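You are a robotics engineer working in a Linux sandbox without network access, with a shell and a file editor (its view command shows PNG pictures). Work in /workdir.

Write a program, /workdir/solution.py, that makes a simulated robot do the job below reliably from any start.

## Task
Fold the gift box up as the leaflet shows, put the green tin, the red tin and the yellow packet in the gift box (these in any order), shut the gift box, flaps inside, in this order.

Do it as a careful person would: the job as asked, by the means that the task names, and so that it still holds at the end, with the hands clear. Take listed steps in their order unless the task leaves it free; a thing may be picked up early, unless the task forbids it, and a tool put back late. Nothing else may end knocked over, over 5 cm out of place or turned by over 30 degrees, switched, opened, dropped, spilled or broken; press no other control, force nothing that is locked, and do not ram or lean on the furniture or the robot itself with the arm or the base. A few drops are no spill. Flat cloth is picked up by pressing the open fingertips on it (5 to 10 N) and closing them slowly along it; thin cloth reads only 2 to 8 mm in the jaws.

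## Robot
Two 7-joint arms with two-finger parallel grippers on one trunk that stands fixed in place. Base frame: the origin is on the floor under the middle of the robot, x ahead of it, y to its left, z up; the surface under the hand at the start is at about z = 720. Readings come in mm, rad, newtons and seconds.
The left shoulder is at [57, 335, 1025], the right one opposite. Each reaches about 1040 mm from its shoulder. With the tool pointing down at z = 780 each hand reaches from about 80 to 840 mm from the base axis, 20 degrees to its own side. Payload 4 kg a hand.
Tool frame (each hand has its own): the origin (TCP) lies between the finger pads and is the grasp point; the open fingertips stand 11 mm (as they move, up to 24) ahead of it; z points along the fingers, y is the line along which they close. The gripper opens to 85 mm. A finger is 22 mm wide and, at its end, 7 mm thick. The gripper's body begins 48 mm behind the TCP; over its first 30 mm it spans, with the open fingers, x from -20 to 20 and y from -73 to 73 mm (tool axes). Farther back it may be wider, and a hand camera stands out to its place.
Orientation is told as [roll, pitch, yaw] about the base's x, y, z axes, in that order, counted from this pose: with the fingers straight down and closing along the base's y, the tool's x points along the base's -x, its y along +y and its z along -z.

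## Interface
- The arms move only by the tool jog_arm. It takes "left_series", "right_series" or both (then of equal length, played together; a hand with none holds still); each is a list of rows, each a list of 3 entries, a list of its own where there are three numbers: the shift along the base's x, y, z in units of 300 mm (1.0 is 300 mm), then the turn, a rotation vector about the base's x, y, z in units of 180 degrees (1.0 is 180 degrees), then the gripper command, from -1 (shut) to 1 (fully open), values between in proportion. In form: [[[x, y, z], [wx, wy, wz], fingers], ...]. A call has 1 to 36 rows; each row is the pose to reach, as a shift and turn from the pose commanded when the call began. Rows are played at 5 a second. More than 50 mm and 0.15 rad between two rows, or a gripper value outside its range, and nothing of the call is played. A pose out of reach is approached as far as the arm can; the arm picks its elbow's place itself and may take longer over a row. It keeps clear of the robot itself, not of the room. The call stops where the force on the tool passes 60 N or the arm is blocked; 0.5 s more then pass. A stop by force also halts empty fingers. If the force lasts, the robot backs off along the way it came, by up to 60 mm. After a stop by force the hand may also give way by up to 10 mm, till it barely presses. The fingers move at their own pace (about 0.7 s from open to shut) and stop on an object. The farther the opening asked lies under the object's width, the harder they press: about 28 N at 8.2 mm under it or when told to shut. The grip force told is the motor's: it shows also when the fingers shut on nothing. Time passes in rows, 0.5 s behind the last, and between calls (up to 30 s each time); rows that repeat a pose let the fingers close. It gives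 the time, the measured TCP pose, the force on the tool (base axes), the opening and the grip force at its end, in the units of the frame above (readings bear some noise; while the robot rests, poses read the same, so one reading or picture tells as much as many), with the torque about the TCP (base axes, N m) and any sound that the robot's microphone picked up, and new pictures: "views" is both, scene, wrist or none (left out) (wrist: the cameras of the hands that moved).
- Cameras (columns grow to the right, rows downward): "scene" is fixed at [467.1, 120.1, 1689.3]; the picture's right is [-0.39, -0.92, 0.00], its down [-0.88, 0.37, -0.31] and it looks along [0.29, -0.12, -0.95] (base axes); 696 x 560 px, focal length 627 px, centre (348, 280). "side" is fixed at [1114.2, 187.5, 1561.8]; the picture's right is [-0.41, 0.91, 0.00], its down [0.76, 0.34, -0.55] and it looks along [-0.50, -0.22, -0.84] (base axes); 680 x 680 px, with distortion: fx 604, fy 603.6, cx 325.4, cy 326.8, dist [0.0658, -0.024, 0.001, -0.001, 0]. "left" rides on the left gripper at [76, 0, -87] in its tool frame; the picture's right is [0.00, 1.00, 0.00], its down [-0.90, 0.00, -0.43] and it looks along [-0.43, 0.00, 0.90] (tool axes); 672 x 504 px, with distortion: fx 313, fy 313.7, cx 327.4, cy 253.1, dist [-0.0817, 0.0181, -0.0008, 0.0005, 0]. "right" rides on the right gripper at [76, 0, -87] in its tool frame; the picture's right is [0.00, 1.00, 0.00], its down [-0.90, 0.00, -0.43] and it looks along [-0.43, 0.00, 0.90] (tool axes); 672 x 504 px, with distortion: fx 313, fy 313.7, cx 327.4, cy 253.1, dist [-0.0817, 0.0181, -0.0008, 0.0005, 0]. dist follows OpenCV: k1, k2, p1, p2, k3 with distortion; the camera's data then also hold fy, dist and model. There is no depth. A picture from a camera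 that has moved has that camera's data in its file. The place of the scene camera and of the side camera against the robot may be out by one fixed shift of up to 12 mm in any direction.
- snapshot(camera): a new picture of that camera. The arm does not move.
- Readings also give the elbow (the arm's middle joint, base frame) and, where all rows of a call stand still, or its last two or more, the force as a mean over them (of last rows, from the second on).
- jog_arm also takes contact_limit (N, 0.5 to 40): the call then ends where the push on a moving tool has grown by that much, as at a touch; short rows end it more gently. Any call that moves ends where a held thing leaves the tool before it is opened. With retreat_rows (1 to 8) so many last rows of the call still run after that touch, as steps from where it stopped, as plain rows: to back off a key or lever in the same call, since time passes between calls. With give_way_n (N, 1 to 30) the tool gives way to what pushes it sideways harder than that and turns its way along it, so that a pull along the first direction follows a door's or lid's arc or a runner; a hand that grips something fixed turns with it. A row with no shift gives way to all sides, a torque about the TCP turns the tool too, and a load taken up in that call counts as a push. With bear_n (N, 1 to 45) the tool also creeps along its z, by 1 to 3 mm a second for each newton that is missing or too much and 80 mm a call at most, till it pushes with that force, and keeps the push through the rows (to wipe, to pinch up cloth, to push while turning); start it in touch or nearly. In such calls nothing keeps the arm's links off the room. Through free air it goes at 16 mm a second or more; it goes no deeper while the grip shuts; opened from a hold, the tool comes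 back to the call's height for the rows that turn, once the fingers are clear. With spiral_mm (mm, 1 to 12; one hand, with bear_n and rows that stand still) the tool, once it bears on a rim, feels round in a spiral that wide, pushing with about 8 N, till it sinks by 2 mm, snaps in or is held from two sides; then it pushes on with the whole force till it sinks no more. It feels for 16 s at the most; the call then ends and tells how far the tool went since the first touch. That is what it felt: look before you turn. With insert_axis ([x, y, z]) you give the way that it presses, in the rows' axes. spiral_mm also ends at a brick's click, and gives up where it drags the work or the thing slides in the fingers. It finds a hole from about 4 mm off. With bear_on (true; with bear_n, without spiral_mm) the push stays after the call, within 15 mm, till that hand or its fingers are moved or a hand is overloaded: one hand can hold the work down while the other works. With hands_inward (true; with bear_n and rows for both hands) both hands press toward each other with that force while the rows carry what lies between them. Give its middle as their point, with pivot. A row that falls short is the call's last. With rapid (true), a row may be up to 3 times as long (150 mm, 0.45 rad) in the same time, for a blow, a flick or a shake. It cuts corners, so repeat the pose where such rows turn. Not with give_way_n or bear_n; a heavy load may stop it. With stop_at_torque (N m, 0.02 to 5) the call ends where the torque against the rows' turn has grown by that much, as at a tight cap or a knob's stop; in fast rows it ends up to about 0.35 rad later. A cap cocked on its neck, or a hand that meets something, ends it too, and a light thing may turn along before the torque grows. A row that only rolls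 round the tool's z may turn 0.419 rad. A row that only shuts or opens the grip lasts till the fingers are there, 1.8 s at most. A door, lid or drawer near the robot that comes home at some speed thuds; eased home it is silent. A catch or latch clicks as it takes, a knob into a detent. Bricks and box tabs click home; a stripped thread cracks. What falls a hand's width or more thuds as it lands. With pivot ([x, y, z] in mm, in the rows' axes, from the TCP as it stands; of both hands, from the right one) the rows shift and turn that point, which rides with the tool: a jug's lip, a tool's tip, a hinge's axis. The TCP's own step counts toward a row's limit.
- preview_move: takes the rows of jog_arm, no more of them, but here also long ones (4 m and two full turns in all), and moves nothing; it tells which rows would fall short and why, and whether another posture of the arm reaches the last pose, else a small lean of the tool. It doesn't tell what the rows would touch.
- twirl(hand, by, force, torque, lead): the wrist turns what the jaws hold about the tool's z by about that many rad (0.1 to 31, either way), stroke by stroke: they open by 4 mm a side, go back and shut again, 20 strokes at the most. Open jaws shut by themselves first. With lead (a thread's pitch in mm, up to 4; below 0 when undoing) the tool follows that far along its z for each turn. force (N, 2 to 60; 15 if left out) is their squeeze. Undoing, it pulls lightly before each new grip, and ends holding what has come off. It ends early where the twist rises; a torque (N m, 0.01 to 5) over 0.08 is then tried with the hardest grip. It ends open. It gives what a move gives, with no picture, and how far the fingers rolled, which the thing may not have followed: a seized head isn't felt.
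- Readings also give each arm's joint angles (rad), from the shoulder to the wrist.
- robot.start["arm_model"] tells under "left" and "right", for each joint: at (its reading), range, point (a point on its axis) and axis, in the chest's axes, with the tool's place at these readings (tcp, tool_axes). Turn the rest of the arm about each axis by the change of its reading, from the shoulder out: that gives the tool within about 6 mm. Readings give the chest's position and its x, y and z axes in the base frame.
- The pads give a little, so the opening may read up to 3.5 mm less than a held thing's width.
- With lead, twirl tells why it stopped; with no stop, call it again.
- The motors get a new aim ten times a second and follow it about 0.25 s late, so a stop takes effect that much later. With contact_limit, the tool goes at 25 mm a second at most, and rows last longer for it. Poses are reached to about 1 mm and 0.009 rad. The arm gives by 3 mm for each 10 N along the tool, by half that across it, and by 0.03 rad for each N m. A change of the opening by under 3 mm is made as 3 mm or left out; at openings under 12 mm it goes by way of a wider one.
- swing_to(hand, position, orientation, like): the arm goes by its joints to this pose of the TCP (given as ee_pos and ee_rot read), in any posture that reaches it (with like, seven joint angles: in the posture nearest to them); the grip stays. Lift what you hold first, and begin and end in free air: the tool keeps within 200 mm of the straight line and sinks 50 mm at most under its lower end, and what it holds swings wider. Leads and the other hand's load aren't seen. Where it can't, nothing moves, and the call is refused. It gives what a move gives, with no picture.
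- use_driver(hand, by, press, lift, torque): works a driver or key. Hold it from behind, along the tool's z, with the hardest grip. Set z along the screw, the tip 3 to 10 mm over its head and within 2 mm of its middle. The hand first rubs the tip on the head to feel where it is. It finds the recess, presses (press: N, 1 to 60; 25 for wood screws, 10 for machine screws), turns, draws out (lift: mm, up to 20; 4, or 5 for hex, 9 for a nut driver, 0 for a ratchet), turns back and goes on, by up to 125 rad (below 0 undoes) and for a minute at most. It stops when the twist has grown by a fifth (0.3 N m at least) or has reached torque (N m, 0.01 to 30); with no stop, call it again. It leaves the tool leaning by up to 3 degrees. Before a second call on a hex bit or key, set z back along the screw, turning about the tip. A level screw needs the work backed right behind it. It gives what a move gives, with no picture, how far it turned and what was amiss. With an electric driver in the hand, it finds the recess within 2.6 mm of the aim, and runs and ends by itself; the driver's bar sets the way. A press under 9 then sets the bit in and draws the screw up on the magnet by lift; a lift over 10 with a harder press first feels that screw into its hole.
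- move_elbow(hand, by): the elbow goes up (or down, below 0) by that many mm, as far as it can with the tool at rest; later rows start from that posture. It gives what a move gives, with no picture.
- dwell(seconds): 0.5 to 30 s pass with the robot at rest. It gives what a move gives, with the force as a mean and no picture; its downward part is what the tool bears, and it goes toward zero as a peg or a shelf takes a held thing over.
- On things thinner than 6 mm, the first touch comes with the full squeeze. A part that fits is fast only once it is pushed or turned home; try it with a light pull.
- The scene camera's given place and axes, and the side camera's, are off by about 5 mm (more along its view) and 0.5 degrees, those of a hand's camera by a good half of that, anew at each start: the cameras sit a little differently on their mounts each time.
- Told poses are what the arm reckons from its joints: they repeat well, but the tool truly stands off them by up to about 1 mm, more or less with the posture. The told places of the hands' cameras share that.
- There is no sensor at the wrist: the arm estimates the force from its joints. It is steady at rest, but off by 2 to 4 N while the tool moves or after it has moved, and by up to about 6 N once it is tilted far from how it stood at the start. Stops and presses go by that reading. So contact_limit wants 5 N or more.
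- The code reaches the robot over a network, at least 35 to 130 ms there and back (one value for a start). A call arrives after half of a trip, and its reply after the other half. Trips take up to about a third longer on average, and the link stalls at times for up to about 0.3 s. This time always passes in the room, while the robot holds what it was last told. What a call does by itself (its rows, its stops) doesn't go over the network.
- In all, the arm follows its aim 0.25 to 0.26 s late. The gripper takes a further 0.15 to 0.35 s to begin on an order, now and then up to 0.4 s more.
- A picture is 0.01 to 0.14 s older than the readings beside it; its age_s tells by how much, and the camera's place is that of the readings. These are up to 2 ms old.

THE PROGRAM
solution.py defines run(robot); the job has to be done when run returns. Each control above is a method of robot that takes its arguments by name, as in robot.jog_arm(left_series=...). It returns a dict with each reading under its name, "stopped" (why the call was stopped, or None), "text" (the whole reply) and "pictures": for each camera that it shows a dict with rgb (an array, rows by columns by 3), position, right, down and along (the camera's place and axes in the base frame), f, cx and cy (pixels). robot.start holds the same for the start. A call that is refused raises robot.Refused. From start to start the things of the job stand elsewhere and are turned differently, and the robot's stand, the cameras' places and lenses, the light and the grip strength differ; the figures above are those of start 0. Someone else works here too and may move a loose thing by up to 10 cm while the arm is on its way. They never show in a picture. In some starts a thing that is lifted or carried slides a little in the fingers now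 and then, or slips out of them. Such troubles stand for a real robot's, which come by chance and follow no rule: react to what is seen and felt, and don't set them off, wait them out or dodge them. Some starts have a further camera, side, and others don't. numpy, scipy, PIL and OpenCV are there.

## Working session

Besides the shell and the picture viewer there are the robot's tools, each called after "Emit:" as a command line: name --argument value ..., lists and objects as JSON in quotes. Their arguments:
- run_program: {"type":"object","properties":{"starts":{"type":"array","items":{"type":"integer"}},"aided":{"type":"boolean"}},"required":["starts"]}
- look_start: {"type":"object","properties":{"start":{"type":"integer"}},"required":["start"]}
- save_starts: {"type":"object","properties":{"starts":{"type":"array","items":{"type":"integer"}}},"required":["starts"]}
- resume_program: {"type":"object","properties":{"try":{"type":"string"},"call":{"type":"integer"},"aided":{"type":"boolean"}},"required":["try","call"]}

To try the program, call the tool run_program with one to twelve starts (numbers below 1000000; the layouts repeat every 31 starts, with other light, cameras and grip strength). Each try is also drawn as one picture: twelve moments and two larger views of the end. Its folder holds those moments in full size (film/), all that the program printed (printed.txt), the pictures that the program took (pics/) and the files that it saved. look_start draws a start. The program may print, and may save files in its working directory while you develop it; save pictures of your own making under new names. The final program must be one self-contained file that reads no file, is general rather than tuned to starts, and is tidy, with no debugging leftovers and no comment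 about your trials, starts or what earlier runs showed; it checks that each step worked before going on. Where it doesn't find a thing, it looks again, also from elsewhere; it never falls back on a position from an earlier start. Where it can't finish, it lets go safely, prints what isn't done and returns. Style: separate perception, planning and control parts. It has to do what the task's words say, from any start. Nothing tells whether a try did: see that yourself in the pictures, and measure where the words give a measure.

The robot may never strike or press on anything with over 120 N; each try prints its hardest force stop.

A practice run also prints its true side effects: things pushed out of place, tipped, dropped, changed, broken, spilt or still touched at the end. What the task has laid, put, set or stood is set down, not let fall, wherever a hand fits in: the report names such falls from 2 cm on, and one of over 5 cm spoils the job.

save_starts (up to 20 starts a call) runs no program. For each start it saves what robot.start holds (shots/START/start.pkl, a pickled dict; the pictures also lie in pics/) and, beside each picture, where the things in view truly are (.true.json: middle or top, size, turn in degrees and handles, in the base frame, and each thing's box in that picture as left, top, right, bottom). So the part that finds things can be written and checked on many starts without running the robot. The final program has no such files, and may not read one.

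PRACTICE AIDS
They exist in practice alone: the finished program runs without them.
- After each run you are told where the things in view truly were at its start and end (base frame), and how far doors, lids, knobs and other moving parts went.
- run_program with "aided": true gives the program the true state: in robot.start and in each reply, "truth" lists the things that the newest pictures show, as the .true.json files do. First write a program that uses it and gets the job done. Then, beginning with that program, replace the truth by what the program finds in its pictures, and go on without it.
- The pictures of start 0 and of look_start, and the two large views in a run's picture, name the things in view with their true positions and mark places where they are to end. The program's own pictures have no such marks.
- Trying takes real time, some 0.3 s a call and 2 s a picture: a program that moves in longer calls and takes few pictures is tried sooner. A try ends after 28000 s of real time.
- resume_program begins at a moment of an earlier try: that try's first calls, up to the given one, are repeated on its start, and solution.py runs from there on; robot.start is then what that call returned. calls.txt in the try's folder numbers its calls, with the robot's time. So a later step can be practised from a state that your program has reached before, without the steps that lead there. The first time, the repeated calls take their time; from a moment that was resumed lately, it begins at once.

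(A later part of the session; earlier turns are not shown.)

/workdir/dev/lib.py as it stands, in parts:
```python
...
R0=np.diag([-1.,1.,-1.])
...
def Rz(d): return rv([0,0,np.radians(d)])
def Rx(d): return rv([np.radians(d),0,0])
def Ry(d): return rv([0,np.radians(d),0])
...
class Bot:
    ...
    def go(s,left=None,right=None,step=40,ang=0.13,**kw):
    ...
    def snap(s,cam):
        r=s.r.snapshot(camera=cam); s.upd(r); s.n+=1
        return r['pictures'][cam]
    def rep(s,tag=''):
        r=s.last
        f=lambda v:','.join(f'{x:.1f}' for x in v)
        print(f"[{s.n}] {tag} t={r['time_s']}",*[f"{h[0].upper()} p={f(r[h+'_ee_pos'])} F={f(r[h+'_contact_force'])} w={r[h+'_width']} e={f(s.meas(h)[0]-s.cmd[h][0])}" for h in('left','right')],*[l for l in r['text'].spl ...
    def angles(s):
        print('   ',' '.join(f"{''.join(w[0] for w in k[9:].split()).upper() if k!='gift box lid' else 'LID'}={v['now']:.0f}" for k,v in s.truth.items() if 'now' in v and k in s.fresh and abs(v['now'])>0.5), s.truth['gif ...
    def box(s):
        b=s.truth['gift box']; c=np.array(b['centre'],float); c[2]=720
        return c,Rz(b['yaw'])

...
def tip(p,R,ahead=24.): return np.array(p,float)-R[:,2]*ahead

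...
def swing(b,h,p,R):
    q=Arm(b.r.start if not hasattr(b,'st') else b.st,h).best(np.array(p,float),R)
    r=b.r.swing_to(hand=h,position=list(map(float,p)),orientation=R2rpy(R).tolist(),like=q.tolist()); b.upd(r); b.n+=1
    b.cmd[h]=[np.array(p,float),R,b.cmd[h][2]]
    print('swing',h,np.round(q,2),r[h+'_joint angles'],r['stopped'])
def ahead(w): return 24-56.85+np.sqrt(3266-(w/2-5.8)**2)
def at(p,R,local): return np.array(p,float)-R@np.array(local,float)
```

Emit:
run_program --starts '[26]' --aided true

```text
start 26: the program ran to its end; ended at 38 s after 15 calls; force stops 0; side effects: gift box is still touched; picture: runs/012_start26/film.png
truly, at the start (base frame, mm): gift box middle [486.0, -71.0, 721.0], turned 175.0 degrees; green tin middle [678.0, 298.0, 735.0], turned -55.0 degrees; gift box inside top [486.0, -72.0, 723.0], turned 175.0 degrees; red tin middle [600.0, 244.0, 735.0], turned -55.0 degrees; yellow packet middle [518.0, 187.0, 735.0], turned -55.0 degrees; narrow parts board middle [596.0, 241.0, 723.0], turned -55.0 degrees; gift box left side middle [599.0, -81.0, 721.0], turned to -0.0 degrees (shut 90.0, open 0.0); gift box back wall middle [477.0, -174.0, 721.0], turned to -0.0 degrees (shut 90.0, open 0.0); gift box left back ear middle [590.0, -183.0, 721.0], turned to 0.0 degrees (shut 90.0, open 0.0); gift box front wall middle [496.0, 32.0, 721.0], turned to -0.0 degrees (shut 90.0, open 0.0); gift box inner wall middle [501.0, 91.0, 721.0], turned to -0.0 degrees (shut 90.0, open 0.0); gift box left front ear middle [608.0, 21.0, 721.0], turned to -0.0 degrees (shut 90.0, open 0.0); gift box right side middle [374.0, -60.0, 721.0], turned to -0.0 degrees (shut 90.0, open 0.0); gift box lid middle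 [468.0, -271.0, 721.0], turned to 0.0 degrees (shut 90.0, open 0.0); gift box right back ear middle [365.0, -162.0, 721.0], turned to 0.0 degrees (shut 90.0, open 0.0); gift box left lid wing middle [569.0, -284.0, 721.0], turned to 0.0 degrees (shut 90.0, open 0.0)
truly, at the end (base frame, mm): gift box middle [514.0, -74.0, 721.0], turned 175.0 degrees; green tin middle [678.0, 298.0, 735.0], turned -55.0 degrees; gift box inside top [514.0, -76.0, 723.0], turned 175.0 degrees; red tin middle [600.0, 244.0, 735.0], turned -55.0 degrees; yellow packet middle [518.0, 187.0, 735.0], turned -55.0 degrees; gift box right side middle [401.0, -64.0, 722.0], turned to -0.0 degrees (shut 90.0, open 0.0); gift box left front ear middle [635.0, 19.0, 722.0], turned to 0.0 degrees (shut 90.0, open 0.0); gift box front wall middle [523.0, 29.0, 721.0], turned to 0.0 degrees (shut 90.0, open 0.0); gift box left side middle [627.0, -84.0, 722.0], turned to 0.2 degrees (shut 90.0, open 0.0); gift box right back ear middle [393.0, -166.0, 722.0], turned to 0.1 degrees (shut 90.0, open 0.0); gift box wall top middle [525.0, 59.0, 722.0], turned to 0.0 degrees (shut 90.0, open 0.0); gift box inner wall middle [528.0, 88.0, 722.0], turned to -0.0 degrees (shut 90.0, open 0.0); gift box back wall middle [505.0, -177.0, 722.0], turned to 0.0 degrees (shut 90.0, open 0.0); gift box right front ear middle [410.0, 38.0, 722.0], turned to 0.1 degrees (shut 90.0, open 0.0); gift box left back ear middle [618.0, -186.0, 722.0], turned to 0.3 degrees (shut 90.0, open 0.0); gift box right lid wing middle [395.0, -269.0, 722.0], turned to 0.0 degrees (shut 90.0, open 0.0)
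truly, parts that move: gift box left side turns from 90 (shut) to 0 (open) degrees: -0 at the start, -0 to 0.2 on the way, 0.2 at the end; gift box back wall turns from 90 (shut) to 0 (open) degrees: -0 at the start, -0 to -0 on the way, 0 at the end; gift box left back ear turns from 90 (shut) to 0 (open) degrees: 0 at the start, 0 to 0.3 on the way, 0.3 at the end; gift box front wall turns from 90 (shut) to 0 (open) degrees: -0 at the start, -0 to -0 on the way, 0 at the end; gift box inner wall turns from 90 (shut) to 0 (open) degrees: -0 at the start, -0 to -0 on the way, -0 at the end; gift box left front ear turns from 90 (shut) to 0 (open) degrees: -0 at the start, -0 to -0 on the way, 0 at the end; gift box right side turns from 90 (shut) to 0 (open) degrees: -0 at the start, -0 to 0.1 on the way, -0 at the end; gift box lid turns from 90 (shut) to 0 (open) degrees: 0 at the start, 0 to 0 on the way, -0 at the end
swing right [ 0.2   0.51 -0.39  1.57  0.21  1.11  0.84] [0.206, 0.511, -0.386, 1.562, 0.208, 1.114, 0.845] None
[3] press t=9.0 L p=545.0,309.8,963.4 F=0.9,-0.4,-0.7 w=85.1 e=-0.1,0.0,0.1 R p=481.9,-120.7,733.4 F=-3.0,-1.4,10.9 w=85.6 e=0.3,0.1,4.4
     [486.0, -71.0, 721.0] 175.0 0
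[4] drag t=12.1 L p=545.0,309.8,963.4 F=0.8,-0.5,-0.9 w=85.1 e=-0.1,0.0,0.1 R p=520.5,-123.0,733.1 F=-3.3,-0.3,8.0 w=86.0 e=-1.0,1.3,4.1
     [513.0, -72.0, 721.0] 175.0 0
[5] turn t=14.3 L p=545.0,309.8,963.4 F=0.8,-0.4,-0.9 w=85.1 e=-0.1,0.0,0.1 R p=522.3,-122.1,733.5 F=-2.4,1.2,8.3 w=85.6 e=0.8,2.2,4.5
     [513.0, -72.0, 721.0] 175.0 0
     [513.0, -73.0, 722.0] 175.0 0
swing left [-0.09  0.73 -0.66  1.35  0.1   1.06 -0.36] [-0.073, 0.716, -0.618, 1.354, 0.072, 1.059, -0.346] None
[9] press t=28.0 L p=579.0,-16.0,744.8 F=-7.3,8.3,26.5 w=0.0 e=0.7,-0.7,16.2 R p=405.4,-98.8,744.2 F=-1.1,-0.1,0.5 w=85.1 e=-0.6,-0.0,0.3
[11] pre t=31.9 L p=579.3,-16.2,744.8 F=-6.9,7.6,25.9 w=0.0 e=1.0,-0.9,16.2 R p=423.2,-100.0,736.4 F=-1.5,1.5,4.0 w=85.1 e=-1.7,0.4,2.3
[12] arc 21 t=34.6 L p=579.5,-16.4,744.8 F=-6.5,7.2,25.9 w=0.0 e=1.2,-1.1,16.2 R p=424.2,-100.4,757.2 F=0.9,0.8,0.8 w=85.1 e=-0.8,0.0,-1.2
     [514.0, -74.0, 721.0] 175.0 0
[13] arc 33 t=35.9 L p=579.5,-16.6,744.8 F=-6.2,7.1,25.3 w=0.0 e=1.2,-1.3,16.2 R p=426.3,-101.2,770.3 F=0.3,0.5,0.6 w=85.1 e=-0.8,-0.6,-0.8
     [514.0, -74.0, 721.0] 175.0 0
[14] arc 45 t=37.3 L p=579.6,-16.7,744.8 F=-6.2,7.0,25.7 w=0.0 e=1.3,-1.4,16.2 R p=429.7,-101.2,781.4 F=-0.2,2.0,1.9 w=85.1 e=-0.7,-0.3,-1.1
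     [514.0, -74.0, 721.0] 175.0 0
     [514.0, -74.0, 721.0] 175.0 0
```

```bash
cd /workdir
cat > solution.py <<'E'
import sys,os; sys.path.insert(0,'/workdir/dev')
from lib import *
def run(robot):
    b=Bot(robot)
    c,B=b.box()
    W=lambda u,v,z: c+B@np.array([u,v,z],float)
    Y=B@Rz(180)
    RL=Y@Rx(-15)@Rz(180)@R0
    w=40
    A=[-11,w/2+3,ahead(w)]
    def P(u,z,yaw,roll,pitch=0):
        R=Y@Ry(-pitch)@Rz(-yaw)@Rx(roll)@R0
        return at(W(u,10,z),R,A),R,w
    swing(b,'left',tip(W(-40,-155,200),RL),RL); b.go(left=[(tip(W(-60,-40,150),RL),RL,0),(tip(W(-60,-40,12),RL),RL,0)],right=[P(146,150,8,0),P(146,10,8,0)])
    b.go(left=[(tip(W(-60,-40,-14),RL),RL,0)]*3,step=5)
    b.go(right=[P(146,-.5,8,0)]*2+[P(127,-.5,8,0)]*2,step=4)
    def arc(a,pre=0,h=80.,ph=20):
        k=np.clip((a-10)/30,0,1); t=np.radians(a); over=10*k
        u=h+(53.3-pre)*np.cos(t)+1.5*np.sin(t); z=1.5+(53.3-pre)*np.sin(t)-1.5*np.cos(t); p=np.radians(ph*k)
        if a+ph>90: return P(h+43.3*np.cos(t)+1.5*np.sin(t),1.5+43.3*np.sin(t)-1.5*np.cos(t),0,0,ph)
        return P(u-over*np.sin(p),z-over*np.cos(p),-2*(1-k),10*(1-k),ph*k)
    b.go(right=[P(127,49*np.sin(np.radians(r))+r*0.15,8,r) for r in (2,4,6,8,10)]+[P(127,10,y,10) for y in (6,4,2,0,-2)]+[arc(a,6*np.clip((60-a)/30,0,1)) for a in range(15,61,3)],views='scene'); b.rep('60'); b.angles()
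    top=60
    def back(a0,a1): b.go(right=[arc(a,h=82.) for a in np.linspace(a0,a1,8)],views='scene'); b.angles()
    for a in (90,115,140):
        back(top,top-45); b.rep('free')
        back(top-45,a); b.rep(a); top=a
        if a==90:
            back(90,45); back(45,90); robot.dwell(seconds=25); b.snap('scene'); b.angles()
    back(top,top-55); robot.dwell(seconds=30); b.snap('scene'); b.angles(); robot.dwell(seconds=30); b.snap('scene'); b.angles()
E
```

```text
(no output)
```

Emit:
run_program --starts '[26]' --aided true

```text
start 26: the program ran to its end; ended at 128 s after 20 calls; force stops 0; side effects: gift box is still touched; picture: runs/013_start26/film.png
truly, at the start (base frame, mm): gift box middle [486.0, -71.0, 721.0], turned 175.0 degrees; green tin middle [678.0, 298.0, 735.0], turned -55.0 degrees; gift box inside top [486.0, -72.0, 723.0], turned 175.0 degrees; red tin middle [600.0, 244.0, 735.0], turned -55.0 degrees; yellow packet middle [518.0, 187.0, 735.0], turned -55.0 degrees; narrow parts board middle [596.0, 241.0, 723.0], turned -55.0 degrees; gift box left side middle [599.0, -81.0, 721.0], turned to -0.0 degrees (shut 90.0, open 0.0); gift box back wall middle [477.0, -174.0, 721.0], turned to -0.0 degrees (shut 90.0, open 0.0); gift box left back ear middle [590.0, -183.0, 721.0], turned to 0.0 degrees (shut 90.0, open 0.0); gift box front wall middle [496.0, 32.0, 721.0], turned to -0.0 degrees (shut 90.0, open 0.0); gift box inner wall middle [501.0, 91.0, 721.0], turned to -0.0 degrees (shut 90.0, open 0.0); gift box left front ear middle [608.0, 21.0, 721.0], turned to -0.0 degrees (shut 90.0, open 0.0); gift box right side middle [374.0, -60.0, 721.0], turned to -0.0 degrees (shut 90.0, open 0.0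); gift box lid middle [468.0, -271.0, 721.0], turned to 0.0 degrees (shut 90.0, open 0.0); gift box right back ear middle [365.0, -162.0, 721.0], turned to 0.0 degrees (shut 90.0, open 0.0); gift box left lid wing middle [569.0, -284.0, 721.0], turned to 0.0 degrees (shut 90.0, open 0.0)
truly, at the end (base frame, mm): gift box middle [496.0, -76.0, 721.0], turned 178.0 degrees; green tin middle [678.0, 298.0, 735.0], turned -55.0 degrees; gift box inside top [496.0, -78.0, 723.0], turned 178.0 degrees; red tin middle [600.0, 244.0, 735.0], turned -55.0 degrees; yellow packet middle [518.0, 187.0, 735.0], turned -55.0 degrees; gift box right side middle [385.0, -72.0, 732.0], turned to 22.2 degrees (shut 90.0, open 0.0); gift box left side middle [609.0, -81.0, 722.0], turned to 0.1 degrees (shut 90.0, open 0.0); gift box left front ear middle [613.0, 22.0, 722.0], turned to 0.0 degrees (shut 90.0, open 0.0); gift box front wall middle [500.0, 27.0, 722.0], turned to 0.0 degrees (shut 90.0, open 0.0); gift box right back ear middle [381.0, -174.0, 732.0], turned to 0.1 degrees (shut 90.0, open 0.0); gift box wall top middle [502.0, 57.0, 722.0], turned to -0.0 degrees (shut 90.0, open 0.0); gift box inner wall middle [503.0, 86.0, 722.0], turned to -0.0 degrees (shut 90.0, open 0.0); gift box right front ear middle [389.0, 31.0, 732.0], turned to 0.0 degrees (shut 90.0, open 0.0); gift box back wall middle [492.0, -179.0, 721.0], turned to 0.0 degrees (shut 90.0, open 0.0); gift box left back ear middle [605.0, -183.0, 722.0], turned to 0.0 degrees (shut 90.0, open 0.0); gift box right lid wing middle [386.0, -276.0, 722.0], turned to 0.0 degrees (shut 90.0, open 0.0)
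truly, parts that move: gift box left side turns from 90 (shut) to 0 (open) degrees: -0 at the start, -0 to 0.1 on the way, 0.1 at the end; gift box back wall turns from 90 (shut) to 0 (open) degrees: -0 at the start, -0 to -0 on the way, 0 at the end; gift box left back ear turns from 90 (shut) to 0 (open) degrees: 0 at the start, 0 to 0 on the way, 0 at the end; gift box front wall turns from 90 (shut) to 0 (open) degrees: -0 at the start, -0 to -0 on the way, 0 at the end; gift box inner wall turns from 90 (shut) to 0 (open) degrees: -0 at the start, -0 to -0 on the way, -0 at the end; gift box left front ear turns from 90 (shut) to 0 (open) degrees: -0 at the start, -0 to -0 on the way, 0 at the end; gift box right side turns from 90 (shut) to 0 (open) degrees: -0 at the start, -0 to 49.9 on the way, 22.2 at the end; gift box lid turns from 90 (shut) to 0 (open) degrees: 0 at the start, 0 to 0 on the way, 0 at the end
swing left [-0.04  0.67 -0.63  1.42  0.15  1.06 -0.44] [-0.01, 0.653, -0.578, 1.421, 0.106, 1.056, -0.412] None
[5] 60 t=20.7 L p=558.3,-33.0,745.5 F=6.3,0.3,19.4 w=0.0 e=8.5,-2.8,16.3 R p=357.4,-93.1,774.9 F=-10.7,-0.3,3.4 w=41.1 e=-3.6,0.1,0.0
    RS=50 [497.0, -76.0, 721.0] 177.0 0
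    RS=22 [497.0, -76.0, 721.0] 177.0 0
[6] free t=22.9 L p=558.3,-33.0,745.5 F=6.3,0.4,19.8 w=0.0 e=8.5,-2.8,16.3 R p=338.8,-94.7,751.0 F=0.6,1.1,-0.4 w=39.6 e=0.5,-0.2,0.5
    RS=22 [497.0, -76.0, 721.0] 177.0 0
[7] 90 t=25.5 L p=558.2,-33.0,745.5 F=6.3,0.7,20.1 w=0.0 e=8.4,-2.8,16.3 R p=382.1,-94.9,783.0 F=0.0,-1.0,0.1 w=39.6 e=0.1,0.1,0.8
    RS=22 [497.0, -76.0, 721.0] 177.0 0
    RS=22 [497.0, -76.0, 721.0] 177.0 0
    RS=22 [497.0, -76.0, 721.0] 178.0 0
    RS=22 [497.0, -76.0, 721.0] 178.0 0
[11] free t=57.6 L p=557.6,-32.9,745.3 F=5.7,0.6,20.1 w=0.0 e=7.8,-2.7,16.1 R p=348.2,-92.7,766.3 F=-2.1,0.3,0.6 w=39.6 e=-0.1,-0.6,0.2
    RS=22 [497.0, -76.0, 721.0] 178.0 0
[12] 115 t=59.8 L p=557.6,-32.9,745.3 F=5.2,0.9,20.3 w=0.0 e=7.8,-2.7,16.1 R p=400.5,-97.0,778.9 F=-0.7,0.1,-0.5 w=39.6 e=0.2,-0.4,0.1
    RS=22 [497.0, -76.0, 721.0] 178.0 0
[13] free t=61.9 L p=557.5,-32.9,745.3 F=5.5,0.7,20.1 w=0.0 e=7.7,-2.7,16.1 R p=367.0,-94.0,779.5 F=-0.2,3.4,1.1 w=39.6 e=-0.3,-0.3,0.4
    RS=22 [497.0, -76.0, 721.0] 178.0 0
[14] 140 t=64.1 L p=557.5,-32.9,745.3 F=5.2,0.6,20.3 w=0.0 e=7.7,-2.7,16.1 R p=416.3,-98.1,767.9 F=-1.8,-0.1,0.9 w=39.6 e=0.7,-0.1,0.0
    RS=22 [497.0, -76.0, 721.0] 178.0 0
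    RS=22 [496.0, -76.0, 721.0] 178.0 0
    RS=22 [496.0, -76.0, 721.0] 178.0 0
```

```bash
cd /workdir; cat > solution.py <<'E'
import sys,os; sys.path.insert(0,'/workdir/dev')
from lib import *
def run(robot):
    b=Bot(robot)
    b.cmd['right'][2]=40
    b.snap('scene')
    c,B=b.box()
    W=lambda u,v,z: c+B@np.array([u,v,z],float)
    w=40
    A=[-11,0,ahead(w)]
    def P(u,z,pitch=0):
        R=B@Rz(180)@Ry(-pitch)@R0
        return at(W(u,25,z),R,A),R,w
    def arc(a,h=86.5,ph=20):
        t=np.radians(a); over=12; p=np.radians(ph)
        u=h+53.3*np.cos(t)+1.5*np.sin(t); z=1.5+53.3*np.sin(t)-1.5*np.cos(t)
        if a+ph>90: return P(h+41.3*np.cos(t)+1.5*np.sin(t),1.5+41.3*np.sin(t)-1.5*np.cos(t),ph)
        return P(u-over*np.sin(p),max(z-over*np.cos(p),9),ph)
    top=15
    def back(a0,a1):
        nonlocal c,B
        b.go(right=[arc(a) for a in np.linspace(a0,a1,10)],views='scene'); b.angles(); c,B=b.box()
    cur=15
    for a,f in ((75,25),(90,35),(90,35),(90,35),(115,50),(135,60),(150,70)):
        back(cur,a); b.rep(a)
        if a==90 and cur==35 and b.n>6: robot.dwell(seconds=30); b.snap('scene'); b.angles()
        back(a,f); cur=f
    robot.dwell(seconds=30); b.snap('scene'); b.angles()
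E
```

```text
(no output)
```

Emit:
resume_program --try "013_start26" --call 6 --aided true

```text
start 26: the program ran to its end; ended at 121 s after 19 calls; force stops 0; side effects: gift box is still touched; picture: runs/014_start26/film.png
truly, at the start (base frame, mm): gift box middle [486.0, -71.0, 721.0], turned 175.0 degrees; green tin middle [678.0, 298.0, 735.0], turned -55.0 degrees; gift box inside top [486.0, -72.0, 723.0], turned 175.0 degrees; red tin middle [600.0, 244.0, 735.0], turned -55.0 degrees; yellow packet middle [518.0, 187.0, 735.0], turned -55.0 degrees; narrow parts board middle [596.0, 241.0, 723.0], turned -55.0 degrees; gift box left side middle [599.0, -81.0, 721.0], turned to -0.0 degrees (shut 90.0, open 0.0); gift box back wall middle [477.0, -174.0, 721.0], turned to -0.0 degrees (shut 90.0, open 0.0); gift box left back ear middle [590.0, -183.0, 721.0], turned to 0.0 degrees (shut 90.0, open 0.0); gift box front wall middle [496.0, 32.0, 721.0], turned to -0.0 degrees (shut 90.0, open 0.0); gift box inner wall middle [501.0, 91.0, 721.0], turned to -0.0 degrees (shut 90.0, open 0.0); gift box left front ear middle [608.0, 21.0, 721.0], turned to -0.0 degrees (shut 90.0, open 0.0); gift box right side middle [374.0, -60.0, 721.0], turned to -0.0 degrees (shut 90.0, open 0.0); gift box lid middle [468.0, -271.0, 721.0], turned to 0.0 degrees (shut 90.0, open 0.0); gift box right back ear middle [365.0, -162.0, 721.0], turned to 0.0 degrees (shut 90.0, open 0.0); gift box left lid wing middle [569.0, -284.0, 721.0], turned to 0.0 degrees (shut 90.0, open 0.0)
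truly, at the end (base frame, mm): gift box middle [497.0, -76.0, 721.0], turned 178.0 degrees; green tin middle [678.0, 298.0, 735.0], turned -55.0 degrees; gift box inside top [496.0, -78.0, 723.0], turned 178.0 degrees; red tin middle [600.0, 244.0, 735.0], turned -55.0 degrees; yellow packet middle [518.0, 187.0, 735.0], turned -55.0 degrees; gift box right side middle [403.0, -72.0, 747.0], turned to 74.0 degrees (shut 90.0, open 0.0); gift box left side middle [610.0, -81.0, 722.0], turned to 0.1 degrees (shut 90.0, open 0.0); gift box left front ear middle [614.0, 22.0, 722.0], turned to 0.0 degrees (shut 90.0, open 0.0); gift box front wall middle [501.0, 27.0, 721.0], turned to 0.0 degrees (shut 90.0, open 0.0); gift box right back ear middle [397.0, -175.0, 746.0], turned to -3.5 degrees (shut 90.0, open 0.0); gift box wall top middle [502.0, 57.0, 722.0], turned to -0.0 degrees (shut 90.0, open 0.0); gift box inner wall middle [503.0, 86.0, 722.0], turned to -0.0 degrees (shut 90.0, open 0.0); gift box right front ear middle [405.0, 30.0, 746.0], turned to -3.6 degrees (shut 90.0, open 0.0); gift box back wall middle [492.0, -179.0, 722.0], turned to 0.0 degrees (shut 90.0, open 0.0); gift box left back ear middle [605.0, -183.0, 722.0], turned to 0.1 degrees (shut 90.0, open 0.0); gift box right lid wing middle [386.0, -276.0, 722.0], turned to 0.0 degrees (shut 90.0, open 0.0)
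truly, parts that move: gift box left side turns from 90 (shut) to 0 (open) degrees: -0 at the start, -0 to 0.1 on the way, 0.1 at the end; gift box back wall turns from 90 (shut) to 0 (open) degrees: -0 at the start, -0 to 0.1 on the way, 0 at the end; gift box left back ear turns from 90 (shut) to 0 (open) degrees: 0 at the start, 0 to 0.1 on the way, 0.1 at the end; gift box front wall turns from 90 (shut) to 0 (open) degrees: -0 at the start, -0 to -0 on the way, 0 at the end; gift box inner wall turns from 90 (shut) to 0 (open) degrees: -0 at the start, -0 to -0 on the way, -0 at the end; gift box left front ear turns from 90 (shut) to 0 (open) degrees: -0 at the start, -0 to -0 on the way, 0 at the end; gift box right side turns from 90 (shut) to 0 (open) degrees: -0 at the start, -0 to 141.5 on the way, 74 at the end; gift box lid turns from 90 (shut) to 0 (open) degrees: 0 at the start, 0 to 0 on the way, 0 at the end
    RS=72 [497.0, -76.0, 721.0] 177.0 0
[2] 75 t=26.1 L p=558.1,-33.1,745.6 F=6.2,0.5,19.9 w=0.0 e=-0.1,0.0,0.0 R p=377.1,-94.9,778.2 F=-5.5,1.2,-1.2 w=40.0 e=-2.1,-0.0,-0.2
    RS=34 [497.0, -76.0, 721.0] 177.0 0
    RS=87 [497.0, -76.0, 721.0] 177.0 0
[4] 90 t=31.3 L p=558.0,-33.1,745.6 F=6.1,0.6,20.0 w=0.0 e=-0.2,0.0,0.0 R p=388.3,-95.2,780.5 F=-4.1,1.7,0.5 w=40.0 e=-1.5,0.2,0.3
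    RS=42 [497.0, -76.0, 721.0] 178.0 0
    RS=88 [497.0, -76.0, 721.0] 178.0 0
[6] 90 t=36.4 L p=558.0,-33.1,745.6 F=6.0,0.7,20.1 w=0.0 e=-0.2,0.0,0.0 R p=389.1,-97.6,780.2 F=-4.4,-0.6,1.3 w=40.0 e=-1.1,-0.3,0.0
    RS=45 [497.0, -76.0, 721.0] 178.0 0
    RS=88 [497.0, -76.0, 721.0] 178.0 0
[8] 90 t=41.5 L p=557.9,-33.1,745.6 F=6.0,0.7,20.1 w=0.0 e=-0.3,0.0,0.0 R p=388.6,-97.8,780.4 F=-4.4,-1.1,-0.5 w=40.0 e=-1.6,-0.5,0.2
    RS=88 [497.0, -76.0, 721.0] 178.0 0
    RS=51 [497.0, -76.0, 721.0] 178.0 0
    RS=113 [497.0, -76.0, 721.0] 178.0 0
[11] 115 t=77.3 L p=557.7,-33.1,745.6 F=5.4,0.8,20.1 w=0.0 e=-0.5,0.0,0.0 R p=406.5,-98.0,777.5 F=-5.2,0.8,1.8 w=40.0 e=-1.2,-0.1,0.5
    RS=57 [497.0, -76.0, 721.0] 178.0 0
    RS=134 [497.0, -76.0, 721.0] 178.0 0
[13] 135 t=82.4 L p=557.7,-33.0,745.5 F=5.5,0.6,20.1 w=0.0 e=-0.5,0.1,-0.1 R p=419.0,-98.3,769.5 F=-5.2,-0.7,2.9 w=40.0 e=-0.8,0.0,0.3
    RS=68 [497.0, -76.0, 721.0] 178.0 0
    RS=142 RBE=-12 RFE=-12 [497.0, -76.0, 721.0] 178.0 0
[15] 150 t=87.5 L p=557.6,-33.0,745.5 F=5.5,0.5,19.8 w=0.0 e=-0.6,0.1,-0.1 R p=423.2,-98.2,765.1 F=-8.0,-1.1,11.7 w=40.7 e=-3.5,0.4,4.3
    RS=74 RBE=-4 RFE=-4 [497.0, -76.0, 721.0] 178.0 0
    RS=74 RBE=-4 RFE=-4 [497.0, -76.0, 721.0] 178.0 0
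```

```bash
cd /workdir
cat > solution.py <<'E'
import sys,os; sys.path.insert(0,'/workdir/dev')
from lib import *
def run(robot):
    b=Bot(robot)
    b.cmd['right'][2]=40
    b.snap('scene')
    c,B=b.box()
    W=lambda u,v,z: c+B@np.array([u,v,z],float)
    w=40
    A=[-11,0,ahead(w)]
    def P(u,z,pitch=0):
        R=B@Rz(180)@Ry(-pitch)@R0
        return at(W(u,25,z),R,A),R,w
    def arc(a,h=86.5,ph=20):
        t=np.radians(a); over=12; p=np.radians(ph)
        u=h+53.3*np.cos(t)+1.5*np.sin(t); z=1.5+53.3*np.sin(t)-1.5*np.cos(t)
        if a+ph>90: return P(h+41.3*np.cos(t)+1.5*np.sin(t),1.5+41.3*np.sin(t)-1.5*np.cos(t),ph)
        return P(u-over*np.sin(p),max(z-over*np.cos(p),9),ph)
    def back(a0,a1):
        nonlocal c,B
        b.go(right=[arc(a) for a in np.linspace(a0,a1,10)],views='scene'); b.angles(); c,B=b.box()
    cur=60
    for T in (15,30,60,120):
        back(cur,135)
        for k in range(max(1,T//30)): robot.dwell(seconds=min(30,T))
        print('held',T)
        back(135,60); cur=60
    for k in range(3): robot.dwell(seconds=30); b.snap('scene'); b.angles()
    b.go(right=[P(140,80),P(50,80),P(50,40)])
    for u in (80,95):
        b.go(right=[P(u,30)],step=5,views='scene'); b.angles()
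        b.go(right=[P(50,30)],step=10,views='scene'); b.angles()
E
```

```text
(no output)
```

Emit:
resume_program --try "014_start26" --call 23 --aided true

```text
start 26: the program ran to its end; ended at 441 s after 28 calls; force stops 0; side effects: gift box is still touched; picture: runs/015_start26/film.png
truly, at the start (base frame, mm): gift box middle [486.0, -71.0, 721.0], turned 175.0 degrees; green tin middle [678.0, 298.0, 735.0], turned -55.0 degrees; gift box inside top [486.0, -72.0, 723.0], turned 175.0 degrees; red tin middle [600.0, 244.0, 735.0], turned -55.0 degrees; yellow packet middle [518.0, 187.0, 735.0], turned -55.0 degrees; narrow parts board middle [596.0, 241.0, 723.0], turned -55.0 degrees; gift box left side middle [599.0, -81.0, 721.0], turned to -0.0 degrees (shut 90.0, open 0.0); gift box back wall middle [477.0, -174.0, 721.0], turned to -0.0 degrees (shut 90.0, open 0.0); gift box left back ear middle [590.0, -183.0, 721.0], turned to 0.0 degrees (shut 90.0, open 0.0); gift box front wall middle [496.0, 32.0, 721.0], turned to -0.0 degrees (shut 90.0, open 0.0); gift box inner wall middle [501.0, 91.0, 721.0], turned to -0.0 degrees (shut 90.0, open 0.0); gift box left front ear middle [608.0, 21.0, 721.0], turned to -0.0 degrees (shut 90.0, open 0.0); gift box right side middle [374.0, -60.0, 721.0], turned to -0.0 degrees (shut 90.0, open 0.0); gift box lid middle [468.0, -271.0, 721.0], turned to 0.0 degrees (shut 90.0, open 0.0); gift box right back ear middle [365.0, -162.0, 721.0], turned to 0.0 degrees (shut 90.0, open 0.0); gift box left lid wing middle [569.0, -284.0, 721.0], turned to 0.0 degrees (shut 90.0, open 0.0)
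truly, at the end (base frame, mm): gift box middle [496.0, -77.0, 721.0], turned 178.0 degrees; green tin middle [678.0, 298.0, 735.0], turned -55.0 degrees; gift box inside top [496.0, -78.0, 723.0], turned 178.0 degrees; red tin middle [600.0, 244.0, 735.0], turned -55.0 degrees; yellow packet middle [518.0, 187.0, 735.0], turned -55.0 degrees; gift box right side middle [396.0, -73.0, 744.0], turned to 59.5 degrees (shut 90.0, open 0.0); gift box left side middle [609.0, -81.0, 722.0], turned to 0.1 degrees (shut 90.0, open 0.0); gift box left front ear middle [613.0, 22.0, 722.0], turned to 0.0 degrees (shut 90.0, open 0.0); gift box front wall middle [500.0, 27.0, 722.0], turned to 0.0 degrees (shut 90.0, open 0.0); gift box right back ear middle [391.0, -175.0, 743.0], turned to -3.3 degrees (shut 90.0, open 0.0); gift box wall top middle [501.0, 56.0, 722.0], turned to -0.0 degrees (shut 90.0, open 0.0); gift box back wall middle [492.0, -180.0, 721.0], turned to 0.0 degrees (shut 90.0, open 0.0); gift box inner wall middle [502.0, 86.0, 722.0], turned to -0.0 degrees (shut 90.0, open 0.0); gift box right front ear middle [398.0, 29.0, 743.0], turned to -3.3 degrees (shut 90.0, open 0.0); gift box left back ear middle [605.0, -183.0, 722.0], turned to 0.1 degrees (shut 90.0, open 0.0); gift box right lid wing middle [387.0, -277.0, 722.0], turned to -0.0 degrees (shut 90.0, open 0.0)
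truly, parts that move: gift box left side turns from 90 (shut) to 0 (open) degrees: -0 at the start, -0 to 0.1 on the way, 0.1 at the end; gift box back wall turns from 90 (shut) to 0 (open) degrees: -0 at the start, -0 to 0.1 on the way, 0 at the end; gift box left back ear turns from 90 (shut) to 0 (open) degrees: 0 at the start, 0 to 0.1 on the way, 0.1 at the end; gift box front wall turns from 90 (shut) to 0 (open) degrees: -0 at the start, -0 to -0 on the way, 0 at the end; gift box inner wall turns from 90 (shut) to 0 (open) degrees: -0 at the start, -0 to -0 on the way, -0 at the end; gift box left front ear turns from 90 (shut) to 0 (open) degrees: -0 at the start, -0 to -0 on the way, 0 at the end; gift box right side turns from 90 (shut) to 0 (open) degrees: -0 at the start, -0 to 141.5 on the way, 59.5 at the end; gift box lid turns from 90 (shut) to 0 (open) degrees: 0 at the start, 0 to 0 on the way, 0 at the end
    RS=134 RBE=-4 RFE=-4 [497.0, -76.0, 721.0] 178.0 0
held 15
    RS=76 RBE=-4 RFE=-4 [497.0, -76.0, 721.0] 178.0 0
    RS=134 RBE=-4 RFE=-4 [497.0, -76.0, 721.0] 178.0 0
held 30
    RS=76 RBE=-4 RFE=-4 [497.0, -76.0, 721.0] 178.0 0
    RS=134 RBE=-4 RFE=-4 [497.0, -76.0, 721.0] 178.0 0
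held 60
    RS=76 RBE=-4 RFE=-4 [496.0, -76.0, 721.0] 178.0 0
    RS=133 RBE=-3 RFE=-4 [496.0, -76.0, 721.0] 178.0 0
held 120
    RS=76 RBE=-3 RFE=-3 [496.0, -76.0, 721.0] 178.0 0
    RS=76 RBE=-3 RFE=-3 [496.0, -77.0, 721.0] 178.0 0
    RS=76 RBE=-3 RFE=-3 [496.0, -77.0, 721.0] 178.0 0
    RS=76 RBE=-3 RFE=-3 [496.0, -77.0, 721.0] 178.0 0
    RS=60 RBE=-3 RFE=-3 [496.0, -77.0, 721.0] 178.0 0
    RS=60 RBE=-3 RFE=-3 [496.0, -77.0, 721.0] 178.0 0
    RS=41 RBE=-3 RFE=-3 [496.0, -77.0, 721.0] 178.0 0
    RS=60 RBE=-3 RFE=-3 [496.0, -77.0, 721.0] 178.0 0
```

```bash
cd /workdir; cat runs/014_start26/calls.txt | tr '\n' ';'
```

```text
1 7.3 s swing_to;2 10.2 s jog_arm;3 12.3 s jog_arm;4 14.9 s jog_arm;5 20.7 s jog_arm;6 22.9 s jog_arm;7 23.0 s snapshot;8 26.1 s jog_arm;9 28.7 s jog_arm;10 31.3 s jog_arm;11 33.9 s jog_arm;12 36.4 s jog_arm;13 39.0 s jog_arm;14 41.5 s jog_arm;15 72.1 s dwell;16 72.2 s snapshot;17 74.7 s jog_arm;18 77.3 s jog_arm;19 79.8 s jog_arm;20 82.4 s jog_arm;21 85.0 s jog_arm;22 87.5 s jog_arm;23 90.1 s jog_arm;24 120.6 s dwell;25 120.7 s snapshot;
```

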